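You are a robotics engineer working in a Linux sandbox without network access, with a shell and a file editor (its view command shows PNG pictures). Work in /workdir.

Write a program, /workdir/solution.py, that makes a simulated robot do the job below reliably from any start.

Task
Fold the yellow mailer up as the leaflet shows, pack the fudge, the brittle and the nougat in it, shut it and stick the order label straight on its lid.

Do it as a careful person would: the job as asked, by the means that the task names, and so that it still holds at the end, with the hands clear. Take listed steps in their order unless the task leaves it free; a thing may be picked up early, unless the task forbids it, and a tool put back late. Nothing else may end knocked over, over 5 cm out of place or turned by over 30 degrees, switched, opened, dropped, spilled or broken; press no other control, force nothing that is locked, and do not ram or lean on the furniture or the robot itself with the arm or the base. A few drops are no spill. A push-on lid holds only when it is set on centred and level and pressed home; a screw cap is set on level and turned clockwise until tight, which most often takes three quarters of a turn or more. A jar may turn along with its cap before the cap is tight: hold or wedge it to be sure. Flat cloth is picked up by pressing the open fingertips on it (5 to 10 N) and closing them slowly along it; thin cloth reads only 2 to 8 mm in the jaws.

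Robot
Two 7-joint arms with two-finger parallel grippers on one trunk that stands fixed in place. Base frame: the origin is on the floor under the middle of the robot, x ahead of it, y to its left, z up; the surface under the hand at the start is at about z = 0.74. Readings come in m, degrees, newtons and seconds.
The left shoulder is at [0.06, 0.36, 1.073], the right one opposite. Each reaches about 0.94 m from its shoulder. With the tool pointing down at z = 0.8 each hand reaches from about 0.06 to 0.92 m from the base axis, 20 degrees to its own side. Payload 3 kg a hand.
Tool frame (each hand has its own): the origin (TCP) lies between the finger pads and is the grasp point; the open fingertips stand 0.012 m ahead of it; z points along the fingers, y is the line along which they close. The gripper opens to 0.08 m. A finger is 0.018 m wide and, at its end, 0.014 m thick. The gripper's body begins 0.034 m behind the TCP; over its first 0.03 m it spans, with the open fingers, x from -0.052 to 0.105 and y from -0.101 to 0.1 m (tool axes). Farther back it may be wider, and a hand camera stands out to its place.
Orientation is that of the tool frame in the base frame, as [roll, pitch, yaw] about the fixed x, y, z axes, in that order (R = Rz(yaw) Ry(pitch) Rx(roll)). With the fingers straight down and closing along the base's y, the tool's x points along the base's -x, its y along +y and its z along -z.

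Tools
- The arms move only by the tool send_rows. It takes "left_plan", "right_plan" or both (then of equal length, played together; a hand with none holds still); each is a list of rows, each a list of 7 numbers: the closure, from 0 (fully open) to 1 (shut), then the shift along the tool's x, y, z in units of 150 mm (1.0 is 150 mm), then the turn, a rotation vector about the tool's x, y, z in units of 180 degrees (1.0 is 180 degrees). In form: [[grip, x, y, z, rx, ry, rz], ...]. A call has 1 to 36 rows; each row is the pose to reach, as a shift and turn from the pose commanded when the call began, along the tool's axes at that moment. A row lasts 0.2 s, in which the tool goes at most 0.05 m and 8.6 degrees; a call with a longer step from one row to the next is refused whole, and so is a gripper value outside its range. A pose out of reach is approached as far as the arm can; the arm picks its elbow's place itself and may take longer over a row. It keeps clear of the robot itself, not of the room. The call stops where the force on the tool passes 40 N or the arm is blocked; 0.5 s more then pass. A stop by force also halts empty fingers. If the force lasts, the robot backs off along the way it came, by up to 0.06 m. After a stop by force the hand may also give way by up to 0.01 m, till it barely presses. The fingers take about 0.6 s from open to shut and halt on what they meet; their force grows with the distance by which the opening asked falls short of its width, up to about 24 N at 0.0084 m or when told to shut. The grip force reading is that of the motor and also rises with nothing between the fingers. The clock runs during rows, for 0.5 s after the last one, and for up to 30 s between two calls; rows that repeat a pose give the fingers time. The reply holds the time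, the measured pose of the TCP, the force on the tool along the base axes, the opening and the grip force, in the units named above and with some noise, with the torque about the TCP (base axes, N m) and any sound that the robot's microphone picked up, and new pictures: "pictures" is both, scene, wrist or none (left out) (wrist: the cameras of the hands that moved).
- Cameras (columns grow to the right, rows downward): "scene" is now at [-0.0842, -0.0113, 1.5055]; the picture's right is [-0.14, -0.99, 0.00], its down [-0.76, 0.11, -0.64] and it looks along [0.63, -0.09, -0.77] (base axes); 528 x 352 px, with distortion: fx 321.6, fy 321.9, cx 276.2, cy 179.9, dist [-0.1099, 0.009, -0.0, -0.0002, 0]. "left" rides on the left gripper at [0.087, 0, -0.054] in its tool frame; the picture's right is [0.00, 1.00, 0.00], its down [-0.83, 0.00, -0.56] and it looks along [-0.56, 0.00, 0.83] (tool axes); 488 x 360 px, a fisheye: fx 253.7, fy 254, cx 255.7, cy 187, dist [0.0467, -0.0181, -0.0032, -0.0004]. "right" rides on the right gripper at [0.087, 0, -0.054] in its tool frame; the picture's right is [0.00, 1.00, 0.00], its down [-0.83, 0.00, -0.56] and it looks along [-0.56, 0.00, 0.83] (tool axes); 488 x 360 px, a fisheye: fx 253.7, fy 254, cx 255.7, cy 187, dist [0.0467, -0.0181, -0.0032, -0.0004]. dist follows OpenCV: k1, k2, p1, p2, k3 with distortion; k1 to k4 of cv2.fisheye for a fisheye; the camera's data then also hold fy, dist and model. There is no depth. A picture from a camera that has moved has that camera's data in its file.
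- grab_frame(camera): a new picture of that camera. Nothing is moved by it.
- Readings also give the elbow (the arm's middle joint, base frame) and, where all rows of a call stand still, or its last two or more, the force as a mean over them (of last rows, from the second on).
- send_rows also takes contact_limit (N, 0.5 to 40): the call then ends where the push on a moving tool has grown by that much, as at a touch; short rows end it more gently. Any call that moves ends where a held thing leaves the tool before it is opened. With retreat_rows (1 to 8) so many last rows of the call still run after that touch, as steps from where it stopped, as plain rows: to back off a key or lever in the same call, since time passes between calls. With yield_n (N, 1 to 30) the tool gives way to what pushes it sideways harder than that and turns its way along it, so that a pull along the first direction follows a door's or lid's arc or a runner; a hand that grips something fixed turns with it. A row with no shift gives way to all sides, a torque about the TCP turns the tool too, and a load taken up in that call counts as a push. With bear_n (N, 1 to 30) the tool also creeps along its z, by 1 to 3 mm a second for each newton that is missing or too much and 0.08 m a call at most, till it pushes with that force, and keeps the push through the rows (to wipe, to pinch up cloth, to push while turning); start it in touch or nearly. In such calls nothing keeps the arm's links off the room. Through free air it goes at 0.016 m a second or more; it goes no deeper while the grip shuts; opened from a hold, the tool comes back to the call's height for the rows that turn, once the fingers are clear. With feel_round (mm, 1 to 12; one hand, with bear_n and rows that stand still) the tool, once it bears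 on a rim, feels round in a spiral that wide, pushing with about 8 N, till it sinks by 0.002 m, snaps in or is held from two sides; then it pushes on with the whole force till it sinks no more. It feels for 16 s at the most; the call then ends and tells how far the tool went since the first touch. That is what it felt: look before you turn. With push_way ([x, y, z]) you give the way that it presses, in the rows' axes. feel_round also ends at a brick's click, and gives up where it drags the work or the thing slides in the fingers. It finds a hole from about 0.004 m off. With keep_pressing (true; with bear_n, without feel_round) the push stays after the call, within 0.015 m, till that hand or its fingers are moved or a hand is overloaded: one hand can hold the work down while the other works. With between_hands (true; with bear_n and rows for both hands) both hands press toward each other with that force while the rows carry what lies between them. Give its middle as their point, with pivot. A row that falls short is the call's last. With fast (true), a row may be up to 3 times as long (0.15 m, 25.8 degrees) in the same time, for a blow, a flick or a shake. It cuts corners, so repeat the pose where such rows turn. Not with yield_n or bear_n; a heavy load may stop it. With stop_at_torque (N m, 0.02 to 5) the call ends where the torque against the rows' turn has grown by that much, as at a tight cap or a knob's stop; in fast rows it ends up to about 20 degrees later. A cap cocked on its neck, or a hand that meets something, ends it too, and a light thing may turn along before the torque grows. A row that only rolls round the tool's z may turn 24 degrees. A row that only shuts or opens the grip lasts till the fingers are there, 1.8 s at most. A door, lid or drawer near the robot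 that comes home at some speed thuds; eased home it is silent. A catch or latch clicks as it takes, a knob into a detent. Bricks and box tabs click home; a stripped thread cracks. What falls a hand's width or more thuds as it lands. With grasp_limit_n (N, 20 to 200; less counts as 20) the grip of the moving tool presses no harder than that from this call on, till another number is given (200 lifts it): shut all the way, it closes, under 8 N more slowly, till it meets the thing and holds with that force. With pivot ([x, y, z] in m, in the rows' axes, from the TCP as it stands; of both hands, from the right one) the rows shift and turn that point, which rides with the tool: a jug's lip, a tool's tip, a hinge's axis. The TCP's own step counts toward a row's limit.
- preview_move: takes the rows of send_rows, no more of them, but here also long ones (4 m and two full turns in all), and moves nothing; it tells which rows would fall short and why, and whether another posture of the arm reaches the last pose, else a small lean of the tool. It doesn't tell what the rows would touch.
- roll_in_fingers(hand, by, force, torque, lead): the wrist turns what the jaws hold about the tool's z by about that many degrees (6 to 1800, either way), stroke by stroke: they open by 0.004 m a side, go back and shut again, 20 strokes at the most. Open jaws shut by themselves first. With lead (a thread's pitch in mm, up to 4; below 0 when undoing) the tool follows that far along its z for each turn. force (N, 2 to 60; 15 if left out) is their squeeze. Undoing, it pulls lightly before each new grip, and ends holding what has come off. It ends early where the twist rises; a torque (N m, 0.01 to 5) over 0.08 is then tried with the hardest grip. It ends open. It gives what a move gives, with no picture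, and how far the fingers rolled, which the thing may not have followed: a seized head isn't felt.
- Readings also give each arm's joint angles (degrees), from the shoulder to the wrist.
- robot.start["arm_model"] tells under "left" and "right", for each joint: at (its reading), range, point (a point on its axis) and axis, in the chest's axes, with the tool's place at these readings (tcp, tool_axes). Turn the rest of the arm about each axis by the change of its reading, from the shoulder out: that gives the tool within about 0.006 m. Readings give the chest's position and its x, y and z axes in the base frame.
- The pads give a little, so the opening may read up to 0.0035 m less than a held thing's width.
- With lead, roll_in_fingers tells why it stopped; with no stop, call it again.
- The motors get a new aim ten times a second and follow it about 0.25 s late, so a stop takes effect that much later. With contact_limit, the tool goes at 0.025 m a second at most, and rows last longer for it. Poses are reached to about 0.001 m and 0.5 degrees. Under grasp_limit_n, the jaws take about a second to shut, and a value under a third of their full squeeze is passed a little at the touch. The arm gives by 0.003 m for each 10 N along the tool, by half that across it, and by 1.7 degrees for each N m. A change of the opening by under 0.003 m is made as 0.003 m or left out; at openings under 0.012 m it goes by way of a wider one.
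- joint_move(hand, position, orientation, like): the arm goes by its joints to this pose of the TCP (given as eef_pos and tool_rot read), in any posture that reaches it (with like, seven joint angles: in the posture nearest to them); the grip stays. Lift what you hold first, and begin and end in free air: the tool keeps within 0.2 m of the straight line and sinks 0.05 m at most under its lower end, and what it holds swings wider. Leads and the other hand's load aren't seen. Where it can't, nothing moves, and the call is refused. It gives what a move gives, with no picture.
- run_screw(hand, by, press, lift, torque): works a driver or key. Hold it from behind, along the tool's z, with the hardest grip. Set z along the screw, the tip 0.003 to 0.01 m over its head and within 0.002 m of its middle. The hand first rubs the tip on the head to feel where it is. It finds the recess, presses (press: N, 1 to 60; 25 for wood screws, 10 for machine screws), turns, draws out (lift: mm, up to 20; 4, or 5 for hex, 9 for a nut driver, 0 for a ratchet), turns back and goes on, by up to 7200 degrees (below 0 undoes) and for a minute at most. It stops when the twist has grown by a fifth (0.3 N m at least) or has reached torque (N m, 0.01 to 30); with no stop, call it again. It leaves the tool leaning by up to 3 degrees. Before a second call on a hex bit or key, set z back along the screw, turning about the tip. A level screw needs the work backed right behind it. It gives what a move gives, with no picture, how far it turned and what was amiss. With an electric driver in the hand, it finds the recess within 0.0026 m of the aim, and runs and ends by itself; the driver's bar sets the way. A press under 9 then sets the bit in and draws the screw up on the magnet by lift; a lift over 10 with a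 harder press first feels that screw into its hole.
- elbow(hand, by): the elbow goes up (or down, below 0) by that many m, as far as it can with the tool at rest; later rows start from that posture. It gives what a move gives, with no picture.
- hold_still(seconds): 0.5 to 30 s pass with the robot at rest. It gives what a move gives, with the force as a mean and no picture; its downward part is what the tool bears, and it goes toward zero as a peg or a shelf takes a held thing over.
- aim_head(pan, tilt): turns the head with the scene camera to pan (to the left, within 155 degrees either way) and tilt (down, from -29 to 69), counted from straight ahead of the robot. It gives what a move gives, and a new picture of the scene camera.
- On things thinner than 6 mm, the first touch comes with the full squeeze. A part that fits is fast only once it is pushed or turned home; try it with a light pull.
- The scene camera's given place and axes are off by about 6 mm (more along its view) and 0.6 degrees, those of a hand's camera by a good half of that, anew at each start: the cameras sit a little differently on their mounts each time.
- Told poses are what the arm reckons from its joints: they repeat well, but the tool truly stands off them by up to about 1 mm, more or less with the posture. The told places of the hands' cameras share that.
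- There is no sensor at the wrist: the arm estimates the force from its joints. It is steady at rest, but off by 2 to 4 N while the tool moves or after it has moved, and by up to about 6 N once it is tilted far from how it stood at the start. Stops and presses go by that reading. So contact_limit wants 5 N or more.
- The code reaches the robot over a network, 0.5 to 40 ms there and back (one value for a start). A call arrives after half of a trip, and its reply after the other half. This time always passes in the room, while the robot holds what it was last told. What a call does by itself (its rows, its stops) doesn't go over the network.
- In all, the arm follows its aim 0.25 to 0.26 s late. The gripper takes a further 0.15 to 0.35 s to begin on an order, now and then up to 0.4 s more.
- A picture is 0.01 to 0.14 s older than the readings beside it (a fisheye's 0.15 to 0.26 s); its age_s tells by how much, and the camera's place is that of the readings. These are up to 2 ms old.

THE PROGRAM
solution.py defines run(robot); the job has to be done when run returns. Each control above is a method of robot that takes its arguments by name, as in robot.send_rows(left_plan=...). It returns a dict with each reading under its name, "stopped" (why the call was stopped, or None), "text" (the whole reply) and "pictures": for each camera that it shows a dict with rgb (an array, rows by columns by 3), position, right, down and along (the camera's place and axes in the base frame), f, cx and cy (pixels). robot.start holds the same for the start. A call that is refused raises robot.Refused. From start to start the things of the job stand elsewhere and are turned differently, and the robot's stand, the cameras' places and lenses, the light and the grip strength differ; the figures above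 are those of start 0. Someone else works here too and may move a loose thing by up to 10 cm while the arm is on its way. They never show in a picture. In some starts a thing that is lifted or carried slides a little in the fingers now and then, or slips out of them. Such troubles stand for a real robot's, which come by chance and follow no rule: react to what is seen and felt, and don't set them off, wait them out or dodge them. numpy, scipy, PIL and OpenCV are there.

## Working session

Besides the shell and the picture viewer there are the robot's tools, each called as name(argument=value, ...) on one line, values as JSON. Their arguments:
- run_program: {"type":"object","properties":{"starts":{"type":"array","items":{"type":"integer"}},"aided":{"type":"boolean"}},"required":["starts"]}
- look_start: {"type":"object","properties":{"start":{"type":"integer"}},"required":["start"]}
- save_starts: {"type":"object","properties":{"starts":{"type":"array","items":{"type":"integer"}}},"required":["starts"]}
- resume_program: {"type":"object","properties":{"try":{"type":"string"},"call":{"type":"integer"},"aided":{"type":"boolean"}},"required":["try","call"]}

Start 0 reads:
time_s: 0.0
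left_eef_pos: [0.6538, 0.1323, 0.987]
left_tool_rot: [180.0, 0.0, -179.9]
left_contact_force: [0.0, 0.0, 0.0]
left_ft_torque: [0.0, 0.0, 0.0]
left_finger_gap: 0.08
left_grip_force: 0.1
left_joint angles: [18.6, 19.8, 2.6, 104.6, -1.1, 55.7, 21.7]
left_elbow: [0.2329, 0.2981, 1.3419]
right_eef_pos: [0.5001, -0.2908, 1.0822]
right_tool_rot: [-180.0, 0.0, -180.0]
right_contact_force: [0.0, 0.0, 0.0]
right_ft_torque: [0.0, 0.0, 0.0]
right_finger_gap: 0.08
right_grip_force: 0.0
right_joint angles: [3.8, -18.1, 4.8, 136.4, 1.7, 61.7, 7.5]
right_elbow: [0.039, -0.3539, 1.3988]
chest position: [0.0001, -0.0001, 1.073]
chest axes: [[1.0, 0.0004, 0.0], [-0.0004, 1.0, 0.0], [0.0, 0.0, 1.0]]
head pan, tilt: [-8.0, 50.1]
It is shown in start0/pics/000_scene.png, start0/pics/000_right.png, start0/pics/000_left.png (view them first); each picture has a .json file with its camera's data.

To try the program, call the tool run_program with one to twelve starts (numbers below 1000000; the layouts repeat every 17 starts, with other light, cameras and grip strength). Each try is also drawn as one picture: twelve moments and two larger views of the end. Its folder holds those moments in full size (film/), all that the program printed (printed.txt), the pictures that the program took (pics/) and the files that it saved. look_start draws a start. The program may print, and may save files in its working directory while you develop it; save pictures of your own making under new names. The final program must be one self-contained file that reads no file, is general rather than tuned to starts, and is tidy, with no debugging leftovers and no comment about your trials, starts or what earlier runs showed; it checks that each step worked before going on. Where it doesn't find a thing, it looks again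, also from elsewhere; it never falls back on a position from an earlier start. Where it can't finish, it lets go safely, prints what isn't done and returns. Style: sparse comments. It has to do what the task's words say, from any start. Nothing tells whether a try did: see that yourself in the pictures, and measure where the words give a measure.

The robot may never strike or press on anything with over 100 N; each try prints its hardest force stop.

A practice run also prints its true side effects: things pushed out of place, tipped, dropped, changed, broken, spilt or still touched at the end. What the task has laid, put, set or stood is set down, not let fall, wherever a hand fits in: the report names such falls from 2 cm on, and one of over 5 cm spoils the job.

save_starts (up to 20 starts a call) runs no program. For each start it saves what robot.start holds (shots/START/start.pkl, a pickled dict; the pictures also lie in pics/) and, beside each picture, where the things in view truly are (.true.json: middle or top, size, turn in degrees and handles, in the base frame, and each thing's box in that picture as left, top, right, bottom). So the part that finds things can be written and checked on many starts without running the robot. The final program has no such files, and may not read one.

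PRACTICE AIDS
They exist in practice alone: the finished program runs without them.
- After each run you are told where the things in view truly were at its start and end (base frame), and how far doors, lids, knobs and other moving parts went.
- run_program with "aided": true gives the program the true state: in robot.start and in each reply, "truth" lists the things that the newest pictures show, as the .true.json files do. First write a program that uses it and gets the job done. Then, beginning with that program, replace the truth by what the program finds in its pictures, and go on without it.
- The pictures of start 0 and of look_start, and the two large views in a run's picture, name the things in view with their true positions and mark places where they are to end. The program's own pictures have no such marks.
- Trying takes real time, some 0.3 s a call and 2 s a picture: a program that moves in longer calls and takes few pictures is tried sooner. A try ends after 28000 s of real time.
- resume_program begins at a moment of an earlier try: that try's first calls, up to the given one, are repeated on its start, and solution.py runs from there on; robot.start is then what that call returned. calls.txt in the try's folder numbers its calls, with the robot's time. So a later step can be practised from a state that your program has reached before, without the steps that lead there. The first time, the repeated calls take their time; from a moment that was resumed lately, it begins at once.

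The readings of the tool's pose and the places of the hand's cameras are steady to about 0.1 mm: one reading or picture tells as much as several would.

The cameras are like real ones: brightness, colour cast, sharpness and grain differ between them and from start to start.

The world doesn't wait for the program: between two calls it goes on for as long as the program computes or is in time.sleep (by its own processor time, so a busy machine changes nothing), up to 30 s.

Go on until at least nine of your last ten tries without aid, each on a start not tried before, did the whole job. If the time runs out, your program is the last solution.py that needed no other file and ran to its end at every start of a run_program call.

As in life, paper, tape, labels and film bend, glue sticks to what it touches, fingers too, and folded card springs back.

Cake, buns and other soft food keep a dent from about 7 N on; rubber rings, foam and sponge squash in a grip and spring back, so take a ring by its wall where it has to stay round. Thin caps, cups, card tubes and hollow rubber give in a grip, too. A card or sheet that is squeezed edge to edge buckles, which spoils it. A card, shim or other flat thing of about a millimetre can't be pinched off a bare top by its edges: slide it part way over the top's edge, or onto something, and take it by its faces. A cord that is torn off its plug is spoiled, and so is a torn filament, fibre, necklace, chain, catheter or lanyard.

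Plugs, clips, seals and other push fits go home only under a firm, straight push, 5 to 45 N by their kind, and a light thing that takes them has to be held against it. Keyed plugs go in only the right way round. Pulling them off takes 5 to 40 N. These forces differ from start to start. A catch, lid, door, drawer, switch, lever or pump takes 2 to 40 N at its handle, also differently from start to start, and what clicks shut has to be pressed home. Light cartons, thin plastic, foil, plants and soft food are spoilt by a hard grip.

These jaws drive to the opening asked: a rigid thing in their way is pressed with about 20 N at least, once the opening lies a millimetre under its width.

```bash
cd /workdir; ls -laR . | head -50; cat start0/pics/*.json; nproc; free -g; python3 -V; pip list 2>/dev/null
```

```text
.:
total 16
drwxr-xr-x  4 agent agent 4096 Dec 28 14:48 .
drwxr-xr-x 22 root  root  4096 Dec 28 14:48 ..
drwxr-xr-x  2 agent agent 4096 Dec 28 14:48 pics
drwxr-xr-x  3 agent agent 4096 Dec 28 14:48 start0

./pics:
total 8
drwxr-xr-x 2 agent agent 4096 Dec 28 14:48 .
drwxr-xr-x 4 agent agent 4096 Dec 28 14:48 ..

./start0:
total 12
drwxr-xr-x 3 agent agent 4096 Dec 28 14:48 .
drwxr-xr-x 4 agent agent 4096 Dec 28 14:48 ..
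drwxr-xr-x 2 agent agent 4096 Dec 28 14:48 pics

./start0/pics:
total 816
drwxr-xr-x 2 agent agent   4096 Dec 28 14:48 .
drwxr-xr-x 3 agent agent   4096 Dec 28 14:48 ..
-rw-r--r-- 1 agent agent    273 Jan  1  1970 000_left.json
-rw-r--r-- 1 agent agent 271909 Jan  1  1970 000_left.png
-rw-r--r-- 1 agent agent    271 Jan  1  1970 000_right.json
-rw-r--r-- 1 agent agent 283631 Jan  1  1970 000_right.png
-rw-r--r-- 1 agent agent    276 Jan  1  1970 000_scene.json
-rw-r--r-- 1 agent agent 252895 Jan  1  1970 000_scene.png
{"position": [0.5677, 0.1327, 1.0407], "right": [-0.0003, 1.0, 0.0005], "down": [0.8264, 0.0001, 0.5629], "along": [0.5629, 0.0006, -0.8264], "f": 253.7, "cx": 255.7, "cy": 187.0, "fy": 254.0, "dist": [0.0467, -0.0181, -0.0032, -0.0004], "model": "fisheye", "age_s": 0.173}{"position": [0.4134, -0.2905, 1.1357], "right": [0.0, 1.0, 0.0003], "down": [0.8265, -0.0002, 0.5628], "along": [0.5628, 0.0003, -0.8265], "f": 253.7, "cx": 255.7, "cy": 187.0, "fy": 254.0, "dist": [0.0467, -0.0181, -0.0032, -0.0004], "model": "fisheye", "age_s": 0.216}{"position": [-0.0842, -0.0113, 1.5055], "right": [-0.1393, -0.9902, 0.0], "down": [-0.7602, 0.107, -0.6408], "along": [0.6346, -0.0893, -0.7677], "f": 321.6, "cx": 276.2, "cy": 179.9, "fy": 321.9, "dist": [-0.1099, 0.009, -0.0, -0.0002, 0], "model": "radial", "age_s": 0.109}2
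               total        used        free      shared  buff/cache   available
Mem:               3           0           3           0           0           3
Swap:              0           0           0
Python 3.13.15
```

View /workdir/start0/pics/000_scene.png

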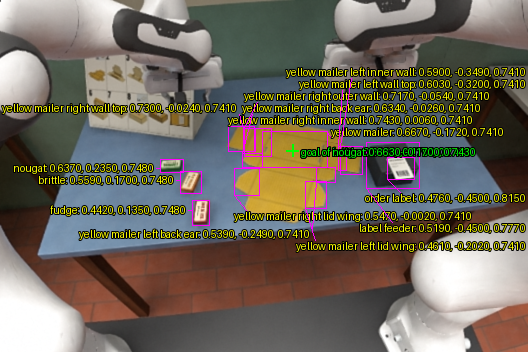

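View /workdir/start0/pics/000_right.png

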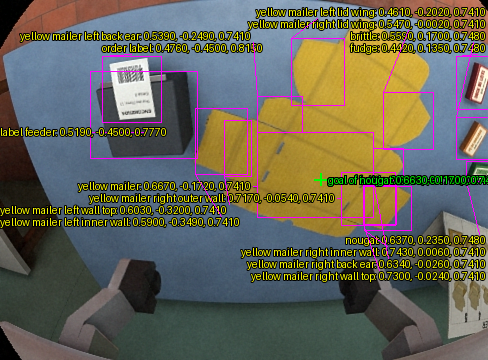

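View /workdir/start0/pics/000_left.png

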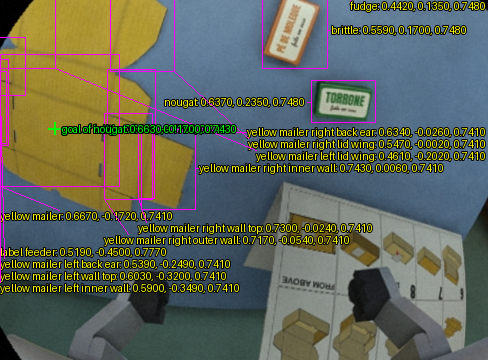

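save_starts(starts=[0,1,2,3,4,5,6,7,8,9,10,11,12,13,14,15,16])

```text
shots/0: start.pkl, pics/000_scene.true.json, pics/000_right.true.json, pics/000_left.true.json
shots/1: start.pkl, pics/000_scene.true.json, pics/000_right.true.json, pics/000_left.true.json
shots/2: start.pkl, pics/000_scene.true.json, pics/000_right.true.json, pics/000_left.true.json
shots/3: start.pkl, pics/000_scene.true.json, pics/000_right.true.json, pics/000_left.true.json
shots/4: start.pkl, pics/000_scene.true.json, pics/000_right.true.json, pics/000_left.true.json
shots/5: start.pkl, pics/000_scene.true.json, pics/000_right.true.json, pics/000_left.true.json
shots/6: start.pkl, pics/000_scene.true.json, pics/000_right.true.json, pics/000_left.true.json
shots/7: start.pkl, pics/000_scene.true.json, pics/000_right.true.json, pics/000_left.true.json
shots/8: start.pkl, pics/000_scene.true.json, pics/000_right.true.json, pics/000_left.true.json
shots/9: start.pkl, pics/000_scene.true.json, pics/000_right.true.json, pics/000_left.true.json
shots/10: start.pkl, pics/000_scene.true.json, pics/000_right.true.json, pics/000_left.true.json
shots/11: start.pkl, pics/000_scene.true.json, pics/000_right.true.json, pics/000_left.true.json
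shots/12: start.pkl, pics/000_scene.true.json, pics/000_right.true.json, pics/000_left.true.json
shots/13: start.pkl, pics/000_scene.true.json, pics/000_right.true.json, pics/000_left.true.json
shots/14: start.pkl, pics/000_scene.true.json, pics/000_right.true.json, pics/000_left.true.json
shots/15: start.pkl, pics/000_scene.true.json, pics/000_right.true.json, pics/000_left.true.json
shots/16: start.pkl, pics/000_scene.true.json, pics/000_right.true.json, pics/000_left.true.json
```

```bash
cd /workdir; ls -R shots/0; cat shots/0/pics/000_scene.true.json; echo; python3 -c "
import pickle
d=pickle.load(open('shots/0/start.pkl','rb'))
for k,v in d.items():
    if k=='pictures':
        for c,p in v.items(): print(c,{a:(b if a!='rgb' else b.shape) for a,b in p.items()})
    else: print(k,v)
import cv2,scipy,numpy,PIL;print(cv2.__version__,scipy.__version__,numpy.__version__,PIL.__version__)
"; python3 -c "import matplotlib; print(matplotlib.__version__)"; python3 -c "import mujoco"
```

```text
shots/0:
pics
start.pkl

shots/0/pics:
000_left.json
000_left.png
000_left.true.json
000_right.json
000_right.png
000_right.true.json
000_scene.json
000_scene.png
000_scene.true.json
{"time_s": 0.0, "things": [{"name": "yellow mailer", "centre": [0.667, -0.172, 0.741], "size": [0.196, 0.118, 0.003], "yaw": 67.0, "tilt": 0, "foot_top_z": [0.74, 0.743], "box": [262, 131, 327, 167]}, {"name": "fudge", "centre": [0.442, 0.135, 0.748], "size": [0.074, 0.04, 0.017], "yaw": 175.0, "tilt": 0, "foot_top_z": [0.74, 0.757], "box": [192, 200, 209, 225]}, {"name": "yellow mailer inside", "top": [0.663, -0.17, 0.743], "size": [0.152, 0.091], "yaw": 67.0}, {"name": "brittle", "centre": [0.559, 0.17, 0.748], "size": [0.07, 0.04, 0.017], "yaw": 162.0, "tilt": 0, "foot_top_z": [0.74, 0.757], "box":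 [180, 171, 201, 193]}, {"name": "nougat", "centre": [0.637, 0.235, 0.748], "size": [0.066, 0.04, 0.017], "yaw": 87.0, "tilt": 0, "foot_top_z": [0.74, 0.757], "box": [160, 159, 183, 172]}, {"name": "order label", "centre": [0.476, -0.45, 0.815], "size": [0.056, 0.08, 0.0], "yaw": -90.0, "tilt": 0, "foot_top_z": [0.815, 0.816], "box": [387, 157, 414, 179]}, {"name": "yellow mailer right inner wall", "centre": [0.743, 0.006, 0.741], "handles": [[0.751, 0.025, 0.741]], "moves": "turns", "axis": [0.92, -0.39, 0.0], "pivot": [0.731, -0.021, 0.741], "now": 0.0, "shut_open": [90.0, 0.0], "box": [228, 126, 254, 151]}, {"name": "yellow mailer right back ear", "centre": [0.634, -0.026, 0.741], "handles": [[0.646, -0.009, 0.741]], "moves": "turns", "axis": [0.92, -0.39, 0.0], "pivot": [0.622, -0.049, 0.741], "now": 0.0, "shut_open": [90.0, 0.0], "box": [242, 153, 262, 167]}, {"name": "yellow mailer right lid wing", "centre": [0.547, -0.002, 0.741], "handles": [[0.544, 0.021, 0.741]], "moves": "turns", "axis": [0.92, -0.39, 0.0], "pivot": [0.541, -0.023, 0.741], "now": 0.0, "shut_open": [90.0, 0.0], "box": [234, 168, 259, 195]}, {"name": "yellow mailer right wall top", "centre": [0.73, -0.024, 0.741], "moves": "turns", "axis": [0.92, -0.39, 0.0], "pivot": [0.729, -0.027, 0.741], "now": 0.0, "shut_open": [90.0, 0.0], "box": [243, 128, 255, 151]}, {"name": "yellow mailer right outer wall", "centre": [0.717, -0.054, 0.741], "moves": "turns", "axis": [0.92, -0.39, 0.0], "pivot": [0.705, -0.081, 0.741], "now": -0.0, "shut_open": [90.0, 0.0], "box": [244, 128, 271, 156]}, {"name": "label feeder", "centre": [0.519, -0.45, 0.777], "size": [0.12, 0.118, 0.075], "yaw": -90.0, "tilt": 0, "foot_top_z": [0.74, 0.815], "box": [366, 142, 419, 188]}, {"name": "yellow mailer left back ear", "centre":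 [0.539, -0.249, 0.741], "handles": [[0.534, -0.269, 0.741]], "moves": "turns", "axis": [-0.92, 0.39, 0.0], "pivot": [0.547, -0.224, 0.741], "now": 0.0, "shut_open": [90.0, 0.0], "box": [316, 167, 335, 182]}, {"name": "yellow mailer left lid wing", "centre": [0.461, -0.202, 0.741], "handles": [[0.442, -0.216, 0.741]], "moves": "turns", "axis": [-0.92, 0.39, 0.0], "pivot": [0.472, -0.183, 0.741], "now": 0.0, "shut_open": [90.0, 0.0], "box": [305, 181, 326, 208]}, {"name": "yellow mailer left wall top", "centre": [0.603, -0.32, 0.741], "moves": "turns", "axis": [-0.92, 0.39, 0.0], "pivot": [0.604, -0.316, 0.741], "now": 0.0, "shut_open": [90.0, 0.0], "box": [338, 146, 346, 170]}, {"name": "yellow mailer left inner wall", "centre": [0.59, -0.349, 0.741], "handles": [[0.582, -0.369, 0.741]], "moves": "turns", "axis": [-0.92, 0.39, 0.0], "pivot": [0.602, -0.323, 0.741], "now": 0.0, "shut_open": [90.0, 0.0], "box": [340, 146, 362, 174]}]}
stopped None
text time_s: 0.0
left_eef_pos: [0.6538, 0.1323, 0.987]
left_tool_rot: [180.0, 0.0, -179.9]
left_contact_force: [0.0, 0.0, 0.0]
left_ft_torque: [0.0, 0.0, 0.0]
left_finger_gap: 0.08
left_grip_force: 0.1
left_joint angles: [18.6, 19.8, 2.6, 104.6, -1.1, 55.7, 21.7]
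left_elbow: [0.2329, 0.2981, 1.3419]
right_eef_pos: [0.5001, -0.2908, 1.0822]
right_tool_rot: [-180.0, 0.0, -180.0]
right_contact_force: [0.0, 0.0, 0.0]
right_ft_torque: [0.0, 0.0, 0.0]
right_finger_gap: 0.08
right_grip_force: 0.0
right_joint angles: [3.8, -18.1, 4.8, 136.4, 1.7, 61.7, 7.5]
right_elbow: [0.039, -0.3539, 1.3988]
chest position: [0.0001, -0.0001, 1.073]
chest axes: [[1.0, 0.0004, 0.0], [-0.0004, 1.0, 0.0], [0.0, 0.0, 1.0]]
head pan, tilt: [-8.0, 50.1]
time_s 0.0
left_eef_pos [0.6538, 0.1323, 0.987]
left_tool_rot [180.0, 0.0, -179.9]
left_contact_force [0.0, 0.0, 0.0]
left_ft_torque [0.0, 0.0, 0.0]
left_finger_gap 0.08
left_grip_force 0.1
left_joint angles [18.6, 19.8, 2.6, 104.6, -1.1, 55.7, 21.7]
left_elbow [0.2329, 0.2981, 1.3419]
right_eef_pos [0.5001, -0.2908, 1.0822]
right_tool_rot [-180.0, 0.0, -180.0]
right_contact_force [0.0, 0.0, 0.0]
right_ft_torque [0.0, 0.0, 0.0]
right_finger_gap 0.08
right_grip_force 0.0
right_joint angles [3.8, -18.1, 4.8, 136.4, 1.7, 61.7, 7.5]
right_elbow [0.039, -0.3539, 1.3988]
chest position [0.0001, -0.0001, 1.073]
chest axes [[1.0, 0.0004, 0.0], [-0.0004, 1.0, 0.0], [0.0, 0.0, 1.0]]
head pan, tilt [-8.0, 50.1]
scene {'position': array([-0.0842, -0.0113,  1.5055]), 'right': array([-0.1393, -0.9902,  0.    ]), 'down': array([-0.7602,  0.107 , -0.6408]), 'along': array([ 0.6346, -0.0893, -0.7677]), 'f': 321.6, 'cx': 276.2, 'cy': 179.9, 'fy': 321.9, 'dist': array([-0.1099,  0.009 , -0.    , -0.0002,  0.    ]), 'model': 'radial', 'age_s': 0.109, 'rgb': (352, 528, 3)}
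right {'position': array([ 0.4134, -0.2905,  1.1357]), 'right': array([0.e+00, 1.e+00, 3.e-04]), 'down': array([ 8.265e-01, -2.000e-04,  5.628e-01]), 'along': array([ 5.628e-01,  3.000e-04, -8.265e-01]), 'f': 253.7, 'cx': 255.7, 'cy': 187.0, 'fy': 254.0, 'dist': array([ 0.0467, -0.0181, -0.0032, -0.0004]), 'model': 'fisheye', 'age_s': 0.216, 'rgb': (360, 488, 3)}
left {'position': array([0.5677, 0.1327, 1.0407]), 'right': array([-3.e-04,  1.e+00,  5.e-04]), 'down': array([8.264e-01, 1.000e-04, 5.629e-01]), 'along': array([ 5.629e-01,  6.000e-04, -8.264e-01]), 'f': 253.7, 'cx': 255.7, 'cy': 187.0, 'fy': 254.0, 'dist': array([ 0.0467, -0.0181, -0.0032, -0.0004]), 'model': 'fisheye', 'age_s': 0.173, 'rgb': (360, 488, 3)}
arm_model {'left': {'at': [18.62, 19.77, 2.6, 104.59, -1.07, 55.65, 21.7], 'range': [[-164.0, 164.0], [-99.0, 99.0], [-164.0, 164.0], [6.0, 174.0], [-164.0, 164.0], [-33.0, 179.0], [-209.0, 119.0]], 'point': [[0.06, 0.36, 0.0], [0.06, 0.36, 0.0], [0.1613, 0.3259, 0.2974], [0.2336, 0.2976, 0.2695], [0.5721, 0.1648, 0.121], [0.5721, 0.1648, 0.121], [0.6539, 0.1323, 0.014]], 'axis': [[0.0, 0.0, -1.0], [0.3193, 0.9477, 0.0], [-0.3205, 0.108, -0.9411], [0.3594, 0.9331, -0.0153], [-0.7674, 0.3048, 0.5641], [0.3692, 0.9294, 0.0], [-0.0002, 0.0, 1.0]], 'slides': [False, False, False, False, False, False, False], 'tcp': [0.6539, 0.1323, -0.086], 'tool_axes': [[-1.0, -0.0006, -0.0002], [-0.0006, 1.0, 0.0], [0.0002, 0.0, -1.0]]}, 'right': {'at': [3.8, -18.15, 4.8, 136.42, 1.69, 61.67, 7.53], 'range': [[-164.0, 164.0], [-99.0, 99.0], [-164.0, 164.0], [6.0, 174.0], [-164.0, 164.0], [-33.0, 179.0], [-209.0, 119.0]], 'point': [[0.06, -0.36, 0.0], [0.06, -0.36, 0.0], [-0.0382, -0.3665, 0.3003], [0.0393, -0.3545, 0.3259], [0.4128, -0.3025, 0.2163], [0.4128, -0.3025, 0.2163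], [0.5001, -0.2909, 0.1093]], 'axis': [[0.0, 0.0, 1.0], [-0.0662, 0.9978, 0.0], [-0.3108, -0.0206, 0.9503], [-0.1453, 0.989, -0.0261], [0.8726, 0.1157, -0.4745], [-0.1315, 0.9913, -0.0001], [0.0002, -0.0001, -1.0]], 'slides': [False, False, False, False, False, False, False], 'tcp': [0.5001, -0.2909, 0.0093], 'tool_axes': [[-1.0, -0.0004, -0.0002], [-0.0004, 1.0, -0.0001], [0.0002, -0.0001, -1.0]]}}
4.12.0 1.16.1 2.3.5 12.3.0Traceback (most recent call last):
  File "<string>", line 1, in <module>
    import matplotlib; print(matplotlib.__version__)
    ^^^^^^^^^^^^^^^^^
ModuleNotFoundError: No module named 'matplotlib'
```

```bash
cd /workdir; mkdir -p v; python3 -c "
from PIL import Image
for c in ['scene','left','right']:
    im=Image.open(f'shots/0/pics/000_{c}.png'); im.resize((im.width*3,im.height*3),Image.LANCZOS).save(f'v/{c}.png')
W=Image.new('RGB',(528*4,352*5))
for i in range(17):
    W.paste(Image.open(f'shots/{i}/pics/000_scene.png'),((i%4)*528,(i//4)*352))
W.save('v/all.png')
"
```

```text
(no output)
```

View /workdir/v/scene.png

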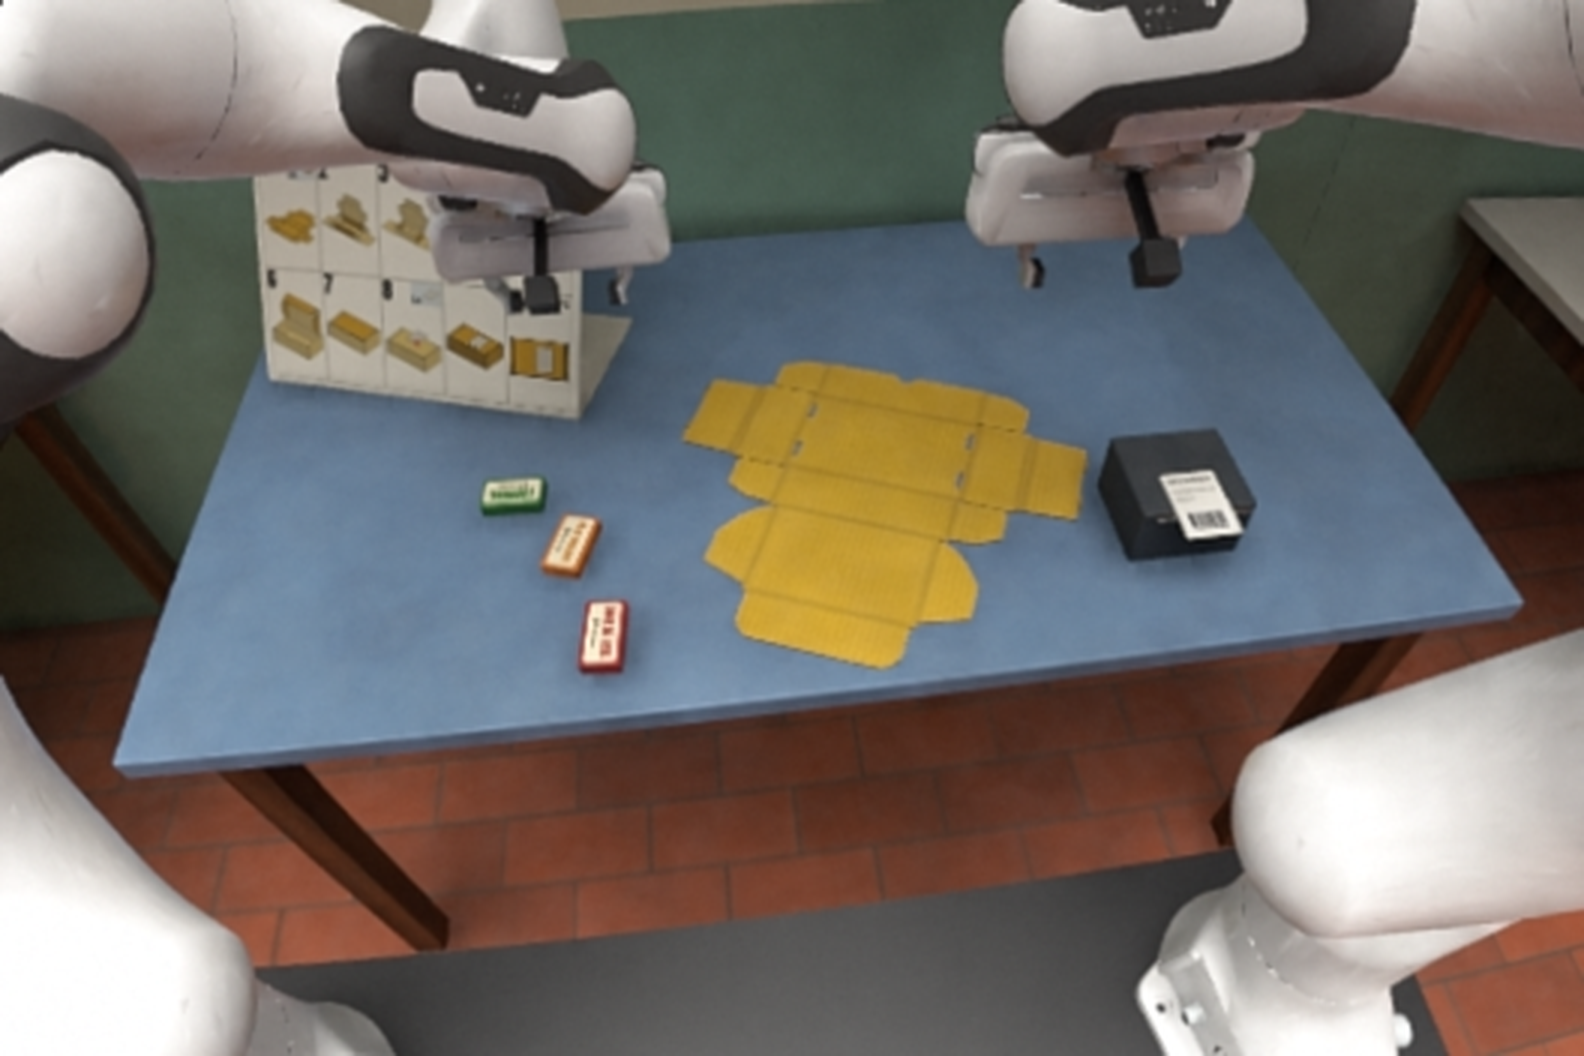

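View /workdir/v/right.png

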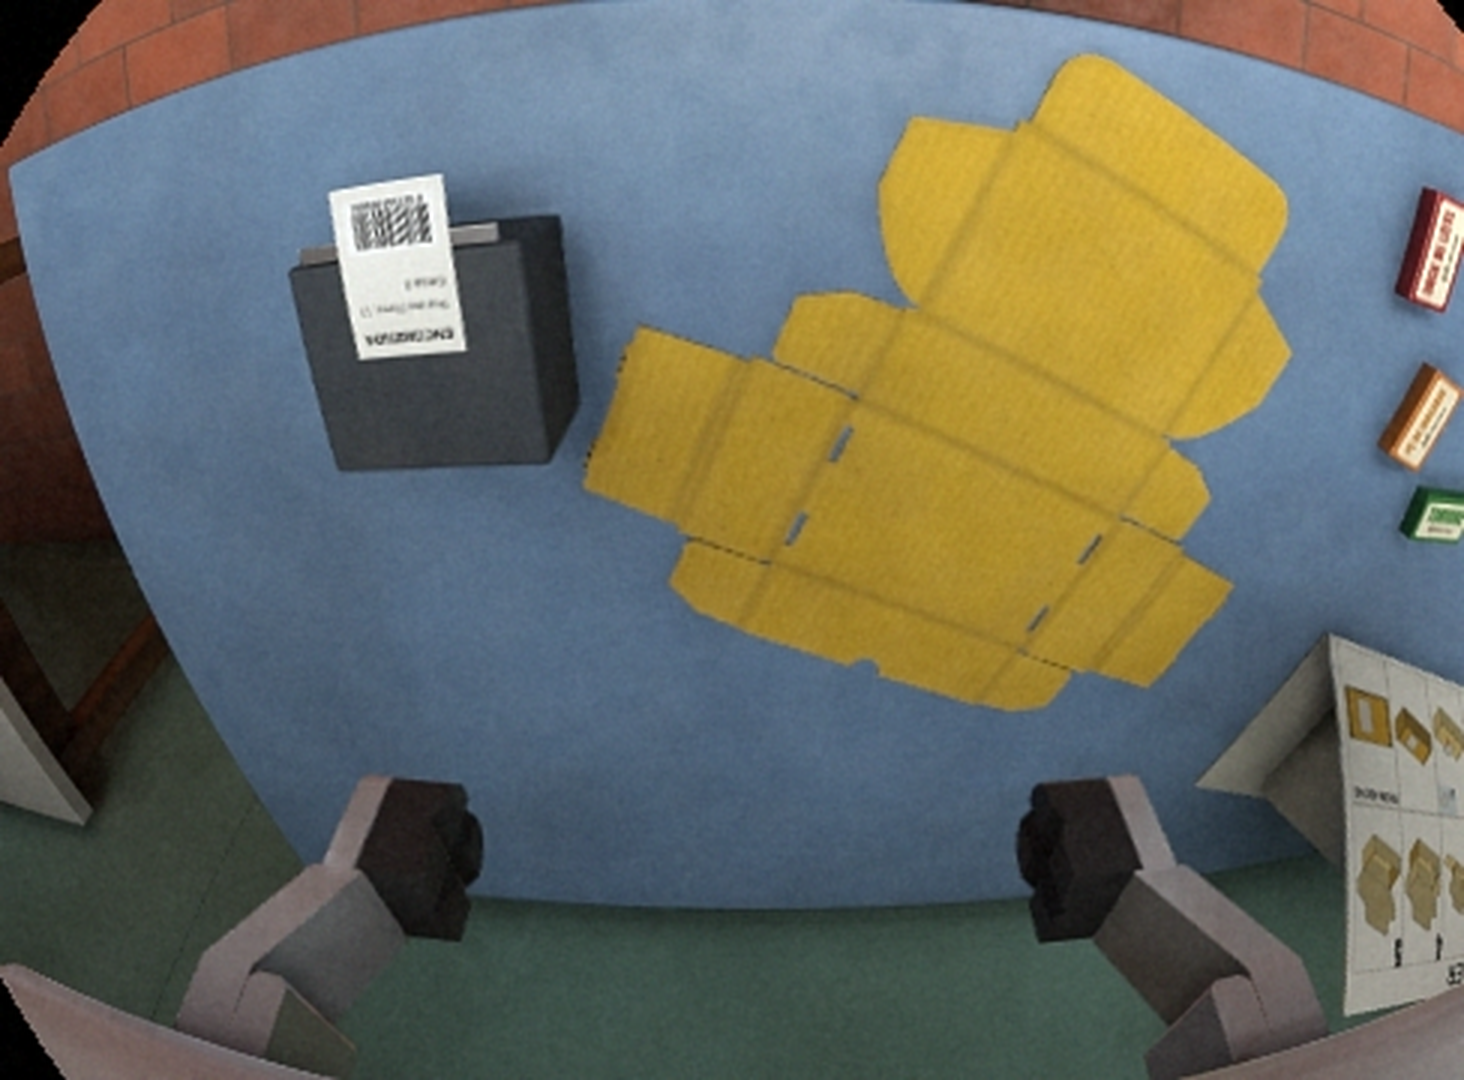

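View /workdir/v/all.png

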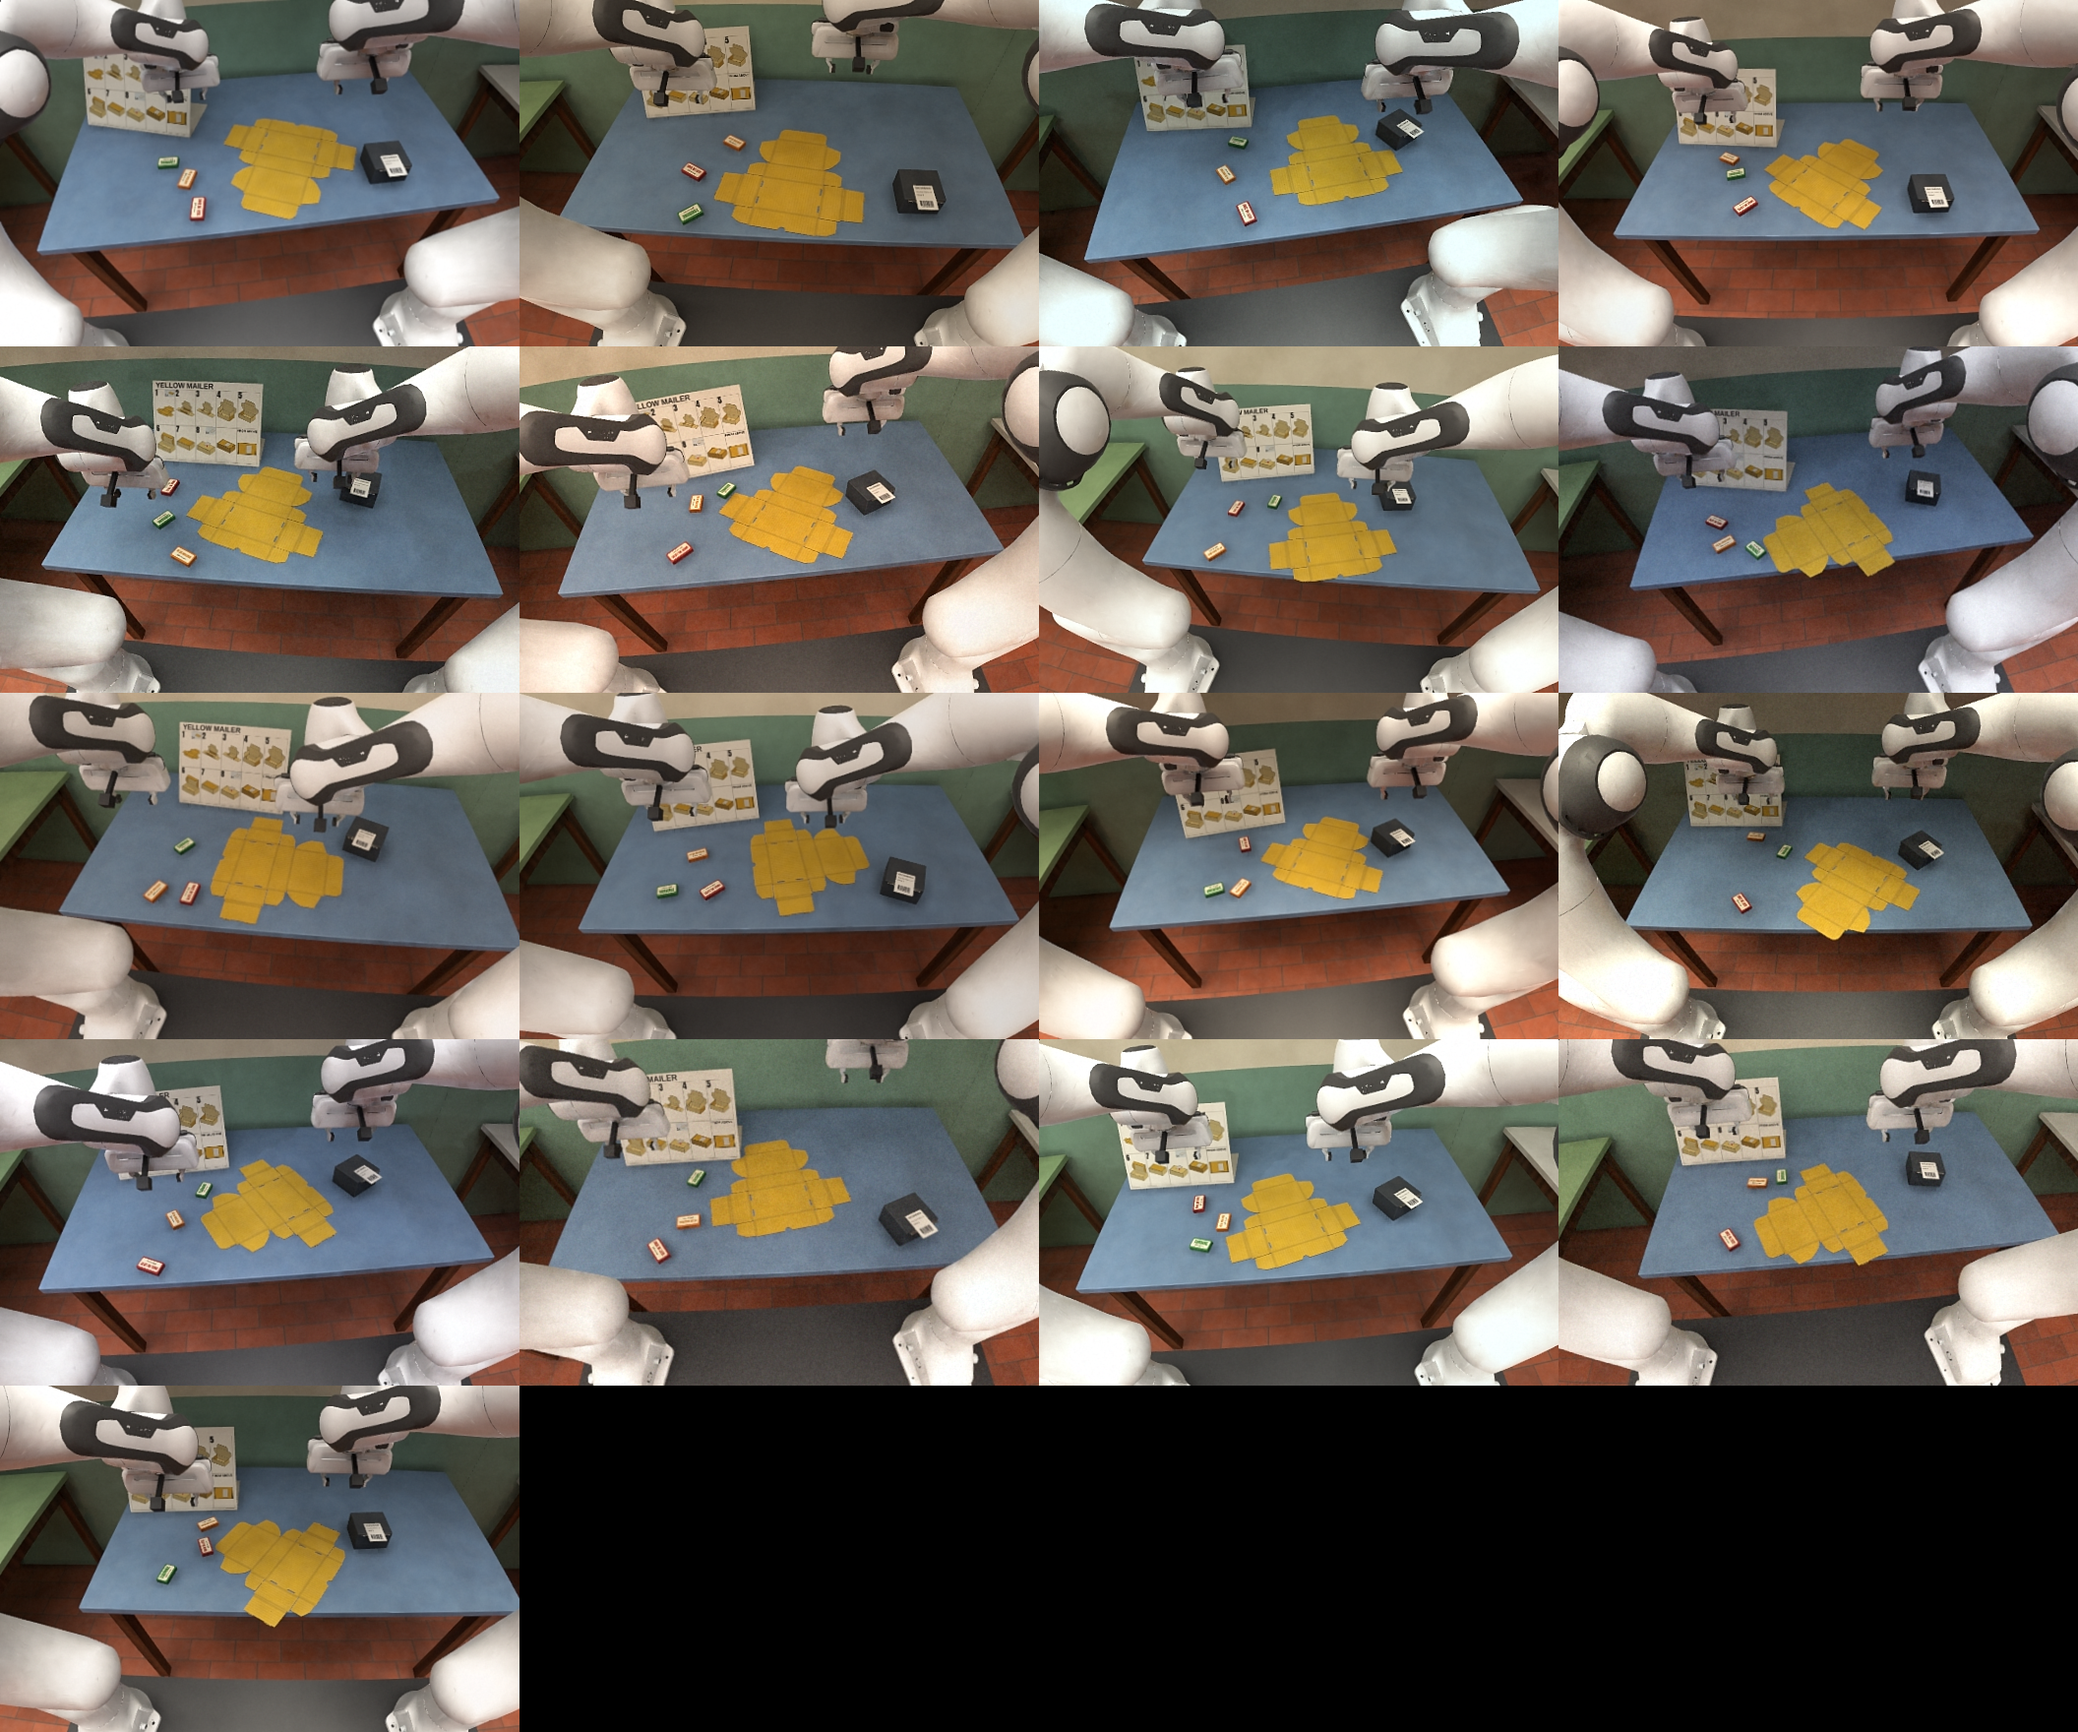

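```bash
cd /workdir; python3 -c "import mujoco; print(mujoco.__version__)"; python3 - <<'E'
import importlib.metadata as m
print(sorted(d.metadata['Name']+' '+d.version for d in m.distributions()))
import json,glob
for i in range(17):
    T={}
    for c in ['scene','left','right']:
        for t in json.load(open(f'shots/{i}/pics/000_{c}.true.json'))['things']: T[t['name']]=t
    print(i)
    for n,t in T.items():
        if 'size' in t: print('   ',n,t.get('centre',t.get('top')),t['size'],t.get('yaw'))
    if i==0: print(list(T))
E
which gcc g++ clang
```

```text
3.10.0
['PyOpenGL 3.1.10', 'absl-py 2.2.2', 'etils 1.12.0', 'fsspec 2024.12.0', 'glfw 2.10.0', 'importlib_resources 6.4.4', 'mujoco 3.10.0', 'numpy 2.3.5', 'opencv-python-headless 4.12.0.88', 'pillow 12.3.0', 'scipy 1.16.1', 'typing_extensions 4.15.0', 'zipp 3.21.0']
0
    yellow mailer [0.667, -0.172, 0.741] [0.196, 0.118, 0.003] 67.0
    fudge [0.442, 0.135, 0.748] [0.074, 0.04, 0.017] 175.0
    yellow mailer inside [0.663, -0.17, 0.743] [0.152, 0.091] 67.0
    brittle [0.559, 0.17, 0.748] [0.07, 0.04, 0.017] 162.0
    nougat [0.637, 0.235, 0.748] [0.066, 0.04, 0.017] 87.0
    order label [0.476, -0.45, 0.815] [0.056, 0.08, 0.0] -90.0
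    label feeder [0.519, -0.45, 0.777] [0.12, 0.118, 0.075] -90.0
['yellow mailer', 'fudge', 'yellow mailer inside', 'brittle', 'nougat', 'order label', 'yellow mailer right inner wall', 'yellow mailer right back ear', 'yellow mailer right lid wing', 'yellow mailer right wall top', 'yellow mailer right outer wall', 'label feeder', 'yellow mailer left back ear', 'yellow mailer left lid wing', 'yellow mailer left wall top', 'yellow mailer left inner wall']
1
    yellow mailer [0.448, 0.045, 0.741] [0.196, 0.118, 0.003] -98.0
    fudge [0.524, 0.357, 0.748] [0.074, 0.04, 0.017] -118.0
    yellow mailer inside [0.452, 0.044, 0.743] [0.152, 0.091] -98.0
    brittle [0.658, 0.246, 0.748] [0.07, 0.04, 0.017] -119.0
    nougat [0.367, 0.327, 0.748] [0.066, 0.04, 0.017] 128.0
    order label [0.411, -0.335, 0.815] [0.056, 0.08, 0.0] -90.0
2
    yellow mailer [0.526, -0.197, 0.741] [0.196, 0.118, 0.003] -86.0
    fudge [0.398, 0.11, 0.748] [0.074, 0.04, 0.017] -161.0
    yellow mailer inside [0.53, -0.197, 0.743] [0.152, 0.091] -86.0
    brittle [0.562, 0.176, 0.748] [0.07, 0.04, 0.017] 29.0
    nougat [0.71, 0.135, 0.748] [0.066, 0.04, 0.017] -116.0
    order label [0.62, -0.479, 0.815] [0.056, 0.08, 0.0] -62.0
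3
    yellow mailer [0.605, 0.025, 0.741] [0.196, 0.118, 0.003] -128.0
    fudge [0.521, 0.269, 0.748] [0.074, 0.04, 0.017] 133.0
    yellow mailer inside [0.608, 0.023, 0.743] [0.152, 0.091] -128.0
    brittle [0.753, 0.376, 0.748] [0.07, 0.04, 0.017] 63.0
    nougat [0.67, 0.332, 0.748] [0.066, 0.04, 0.017] 104.0
    order label [0.496, -0.343, 0.815] [0.056, 0.08, 0.0] -89.0
    label feeder [0.539, -0.343, 0.777] [0.12, 0.118, 0.075] -89.0
4
    yellow mailer [0.574, 0.106, 0.741] [0.196, 0.118, 0.003] -108.0
    fudge [0.719, 0.424, 0.748] [0.074, 0.04, 0.017] 169.0
    yellow mailer inside [0.578, 0.104, 0.743] [0.152, 0.091] -108.0
    brittle [0.425, 0.297, 0.748] [0.07, 0.04, 0.017] -116.0
    nougat [0.564, 0.4, 0.748] [0.066, 0.04, 0.017] 142.0
    order label [0.695, -0.242, 0.815] [0.056, 0.08, 0.0] -107.0
    label feeder [0.736, -0.254, 0.777] [0.12, 0.118, 0.075] -107.0
5
    yellow mailer [0.553, -0.051, 0.741] [0.196, 0.118, 0.003] -121.0
    fudge [0.465, 0.278, 0.748] [0.074, 0.04, 0.017] 129.0
    yellow mailer inside [0.556, -0.053, 0.743] [0.152, 0.091] -121.0
    brittle [0.669, 0.245, 0.748] [0.07, 0.04, 0.017] 178.0
    nougat [0.722, 0.14, 0.748] [0.066, 0.04, 0.017] -38.0
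    order label [0.581, -0.374, 0.815] [0.056, 0.08, 0.0] -67.0
    label feeder [0.621, -0.357, 0.777] [0.12, 0.118, 0.075] -67.0
6
    yellow mailer [0.479, -0.021, 0.741] [0.196, 0.118, 0.003] -76.0
    fudge [0.636, 0.371, 0.748] [0.074, 0.04, 0.017] 168.0
    yellow mailer inside [0.483, -0.02, 0.743] [0.152, 0.091] -76.0
    brittle [0.42, 0.389, 0.748] [0.07, 0.04, 0.017] 137.0
    nougat [0.687, 0.223, 0.748] [0.066, 0.04, 0.017] -11.0
    order label [0.699, -0.276, 0.815] [0.056, 0.08, 0.0] -83.0
7
    yellow mailer [0.574, -0.169, 0.741] [0.196, 0.118, 0.003] 21.0
    fudge [0.637, 0.288, 0.748] [0.074, 0.04, 0.017] 57.0
    yellow mailer inside [0.572, -0.165, 0.743] [0.152, 0.091] 21.0
    brittle [0.532, 0.251, 0.748] [0.07, 0.04, 0.017] -60.0
    nougat [0.494, 0.144, 0.748] [0.066, 0.04, 0.017] 41.0
    order label [0.634, -0.478, 0.815] [0.056, 0.08, 0.0] -111.0
    label feeder [0.674, -0.494, 0.777] [0.12, 0.118, 0.075] -111.0
8
    yellow mailer [0.556, 0.114, 0.741] [0.196, 0.118, 0.003] 174.0
    fudge [0.411, 0.294, 0.748] [0.074, 0.04, 0.017] 172.0
    yellow mailer inside [0.556, 0.11, 0.743] [0.152, 0.091] 174.0
    brittle [0.407, 0.403, 0.748] [0.07, 0.04, 0.017] -26.0
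    nougat [0.603, 0.367, 0.748] [0.066, 0.04, 0.017] -37.0
    order label [0.624, -0.232, 0.815] [0.056, 0.08, 0.0] -113.0
9
    yellow mailer [0.629, -0.001, 0.741] [0.196, 0.118, 0.003] -172.0
    fudge [0.499, 0.239, 0.748] [0.074, 0.04, 0.017] 129.0
    yellow mailer inside [0.629, -0.005, 0.743] [0.152, 0.091] -172.0
    brittle [0.656, 0.316, 0.748] [0.07, 0.04, 0.017] -70.0
    nougat [0.496, 0.387, 0.748] [0.066, 0.04, 0.017] 102.0
    order label [0.46, -0.359, 0.815] [0.056, 0.08, 0.0] -112.0
10
    yellow mailer [0.602, -0.125, 0.741] [0.196, 0.118, 0.003] -116.0
    fudge [0.742, 0.16, 0.748] [0.074, 0.04, 0.017] -169.0
    yellow mailer inside [0.606, -0.126, 0.743] [0.152, 0.091] -116.0
    brittle [0.523, 0.164, 0.748] [0.07, 0.04, 0.017] 145.0
    nougat [0.525, 0.255, 0.748] [0.066, 0.04, 0.017] 105.0
    order label [0.646, -0.436, 0.815] [0.056, 0.08, 0.0] -65.0
    label feeder [0.685, -0.418, 0.777] [0.12, 0.118, 0.075] -65.0
11
    yellow mailer [0.596, -0.115, 0.741] [0.196, 0.118, 0.003] 56.0
    fudge [0.453, 0.298, 0.748] [0.074, 0.04, 0.017] -141.0
    yellow mailer inside [0.593, -0.113, 0.743] [0.152, 0.091] 56.0
    brittle [0.794, 0.308, 0.748] [0.07, 0.04, 0.017] 82.0
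    nougat [0.703, 0.177, 0.748] [0.066, 0.04, 0.017] 159.0
    order label [0.65, -0.382, 0.815] [0.056, 0.08, 0.0] -55.0
    label feeder [0.685, -0.357, 0.777] [0.12, 0.118, 0.075] -55.0
12
    yellow mailer [0.667, -0.107, 0.741] [0.196, 0.118, 0.003] 29.0
    fudge [0.415, 0.31, 0.748] [0.074, 0.04, 0.017] 67.0
    yellow mailer inside [0.665, -0.103, 0.743] [0.152, 0.091] 29.0
    brittle [0.59, 0.259, 0.748] [0.07, 0.04, 0.017] -151.0
    nougat [0.722, 0.172, 0.748] [0.066, 0.04, 0.017] -19.0
    order label [0.686, -0.4, 0.815] [0.056, 0.08, 0.0] -57.0
    label feeder [0.722, -0.376, 0.777] [0.12, 0.118, 0.075] -57.0
13
    yellow mailer [0.513, -0.006, 0.741] [0.196, 0.118, 0.003] -80.0
    fudge [0.341, 0.352, 0.748] [0.074, 0.04, 0.017] -143.0
    yellow mailer inside [0.517, -0.006, 0.743] [0.152, 0.091] -80.0
    brittle [0.439, 0.277, 0.748] [0.07, 0.04, 0.017] 96.0
    nougat [0.618, 0.277, 0.748] [0.066, 0.04, 0.017] 159.0
    order label [0.351, -0.399, 0.815] [0.056, 0.08, 0.0] -67.0
    leaflet [0.803, 0.344, 0.873] [0.42, 0.193, 0.265] -89.0
14
    yellow mailer [0.534, 0.005, 0.741] [0.196, 0.118, 0.003] -74.0
    fudge [0.683, 0.345, 0.748] [0.074, 0.04, 0.017] 5.0
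    yellow mailer inside [0.538, 0.006, 0.743] [0.152, 0.091] -74.0
    brittle [0.585, 0.244, 0.748] [0.07, 0.04, 0.017] -4.0
    nougat [0.494, 0.308, 0.748] [0.066, 0.04, 0.017] -106.0
    order label [0.578, -0.385, 0.815] [0.056, 0.08, 0.0] -61.0
15
    yellow mailer [0.508, -0.095, 0.741] [0.196, 0.118, 0.003] 21.0
    fudge [0.407, 0.266, 0.748] [0.074, 0.04, 0.017] -147.0
    yellow mailer inside [0.506, -0.091, 0.743] [0.152, 0.091] 21.0
    brittle [0.647, 0.191, 0.748] [0.07, 0.04, 0.017] -97.0
    nougat [0.67, 0.103, 0.748] [0.066, 0.04, 0.017] -178.0
    order label [0.586, -0.423, 0.815] [0.056, 0.08, 0.0] -99.0
    label feeder [0.629, -0.43, 0.777] [0.12, 0.118, 0.075] -99.0
16
    yellow mailer [0.526, -0.074, 0.741] [0.196, 0.118, 0.003] -32.0
    fudge [0.608, 0.236, 0.748] [0.074, 0.04, 0.017] 21.0
    yellow mailer inside [0.528, -0.071, 0.743] [0.152, 0.091] -32.0
    brittle [0.72, 0.244, 0.748] [0.07, 0.04, 0.017] 122.0
    nougat [0.488, 0.343, 0.748] [0.066, 0.04, 0.017] -16.0
    order label [0.619, -0.331, 0.815] [0.056, 0.08, 0.0] -86.0
    label feeder [0.662, -0.328, 0.777] [0.12, 0.118, 0.075] -86.0which: no gcc in (/usr/local/sbin:/usr/local/bin:/usr/sbin:/usr/bin:/sbin:/bin)
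which: no g++ in (/usr/local/sbin:/usr/local/bin:/usr/sbin:/usr/bin:/sbin:/bin)
which: no clang in (/usr/local/sbin:/usr/local/bin:/usr/sbin:/usr/bin:/sbin:/bin)
```

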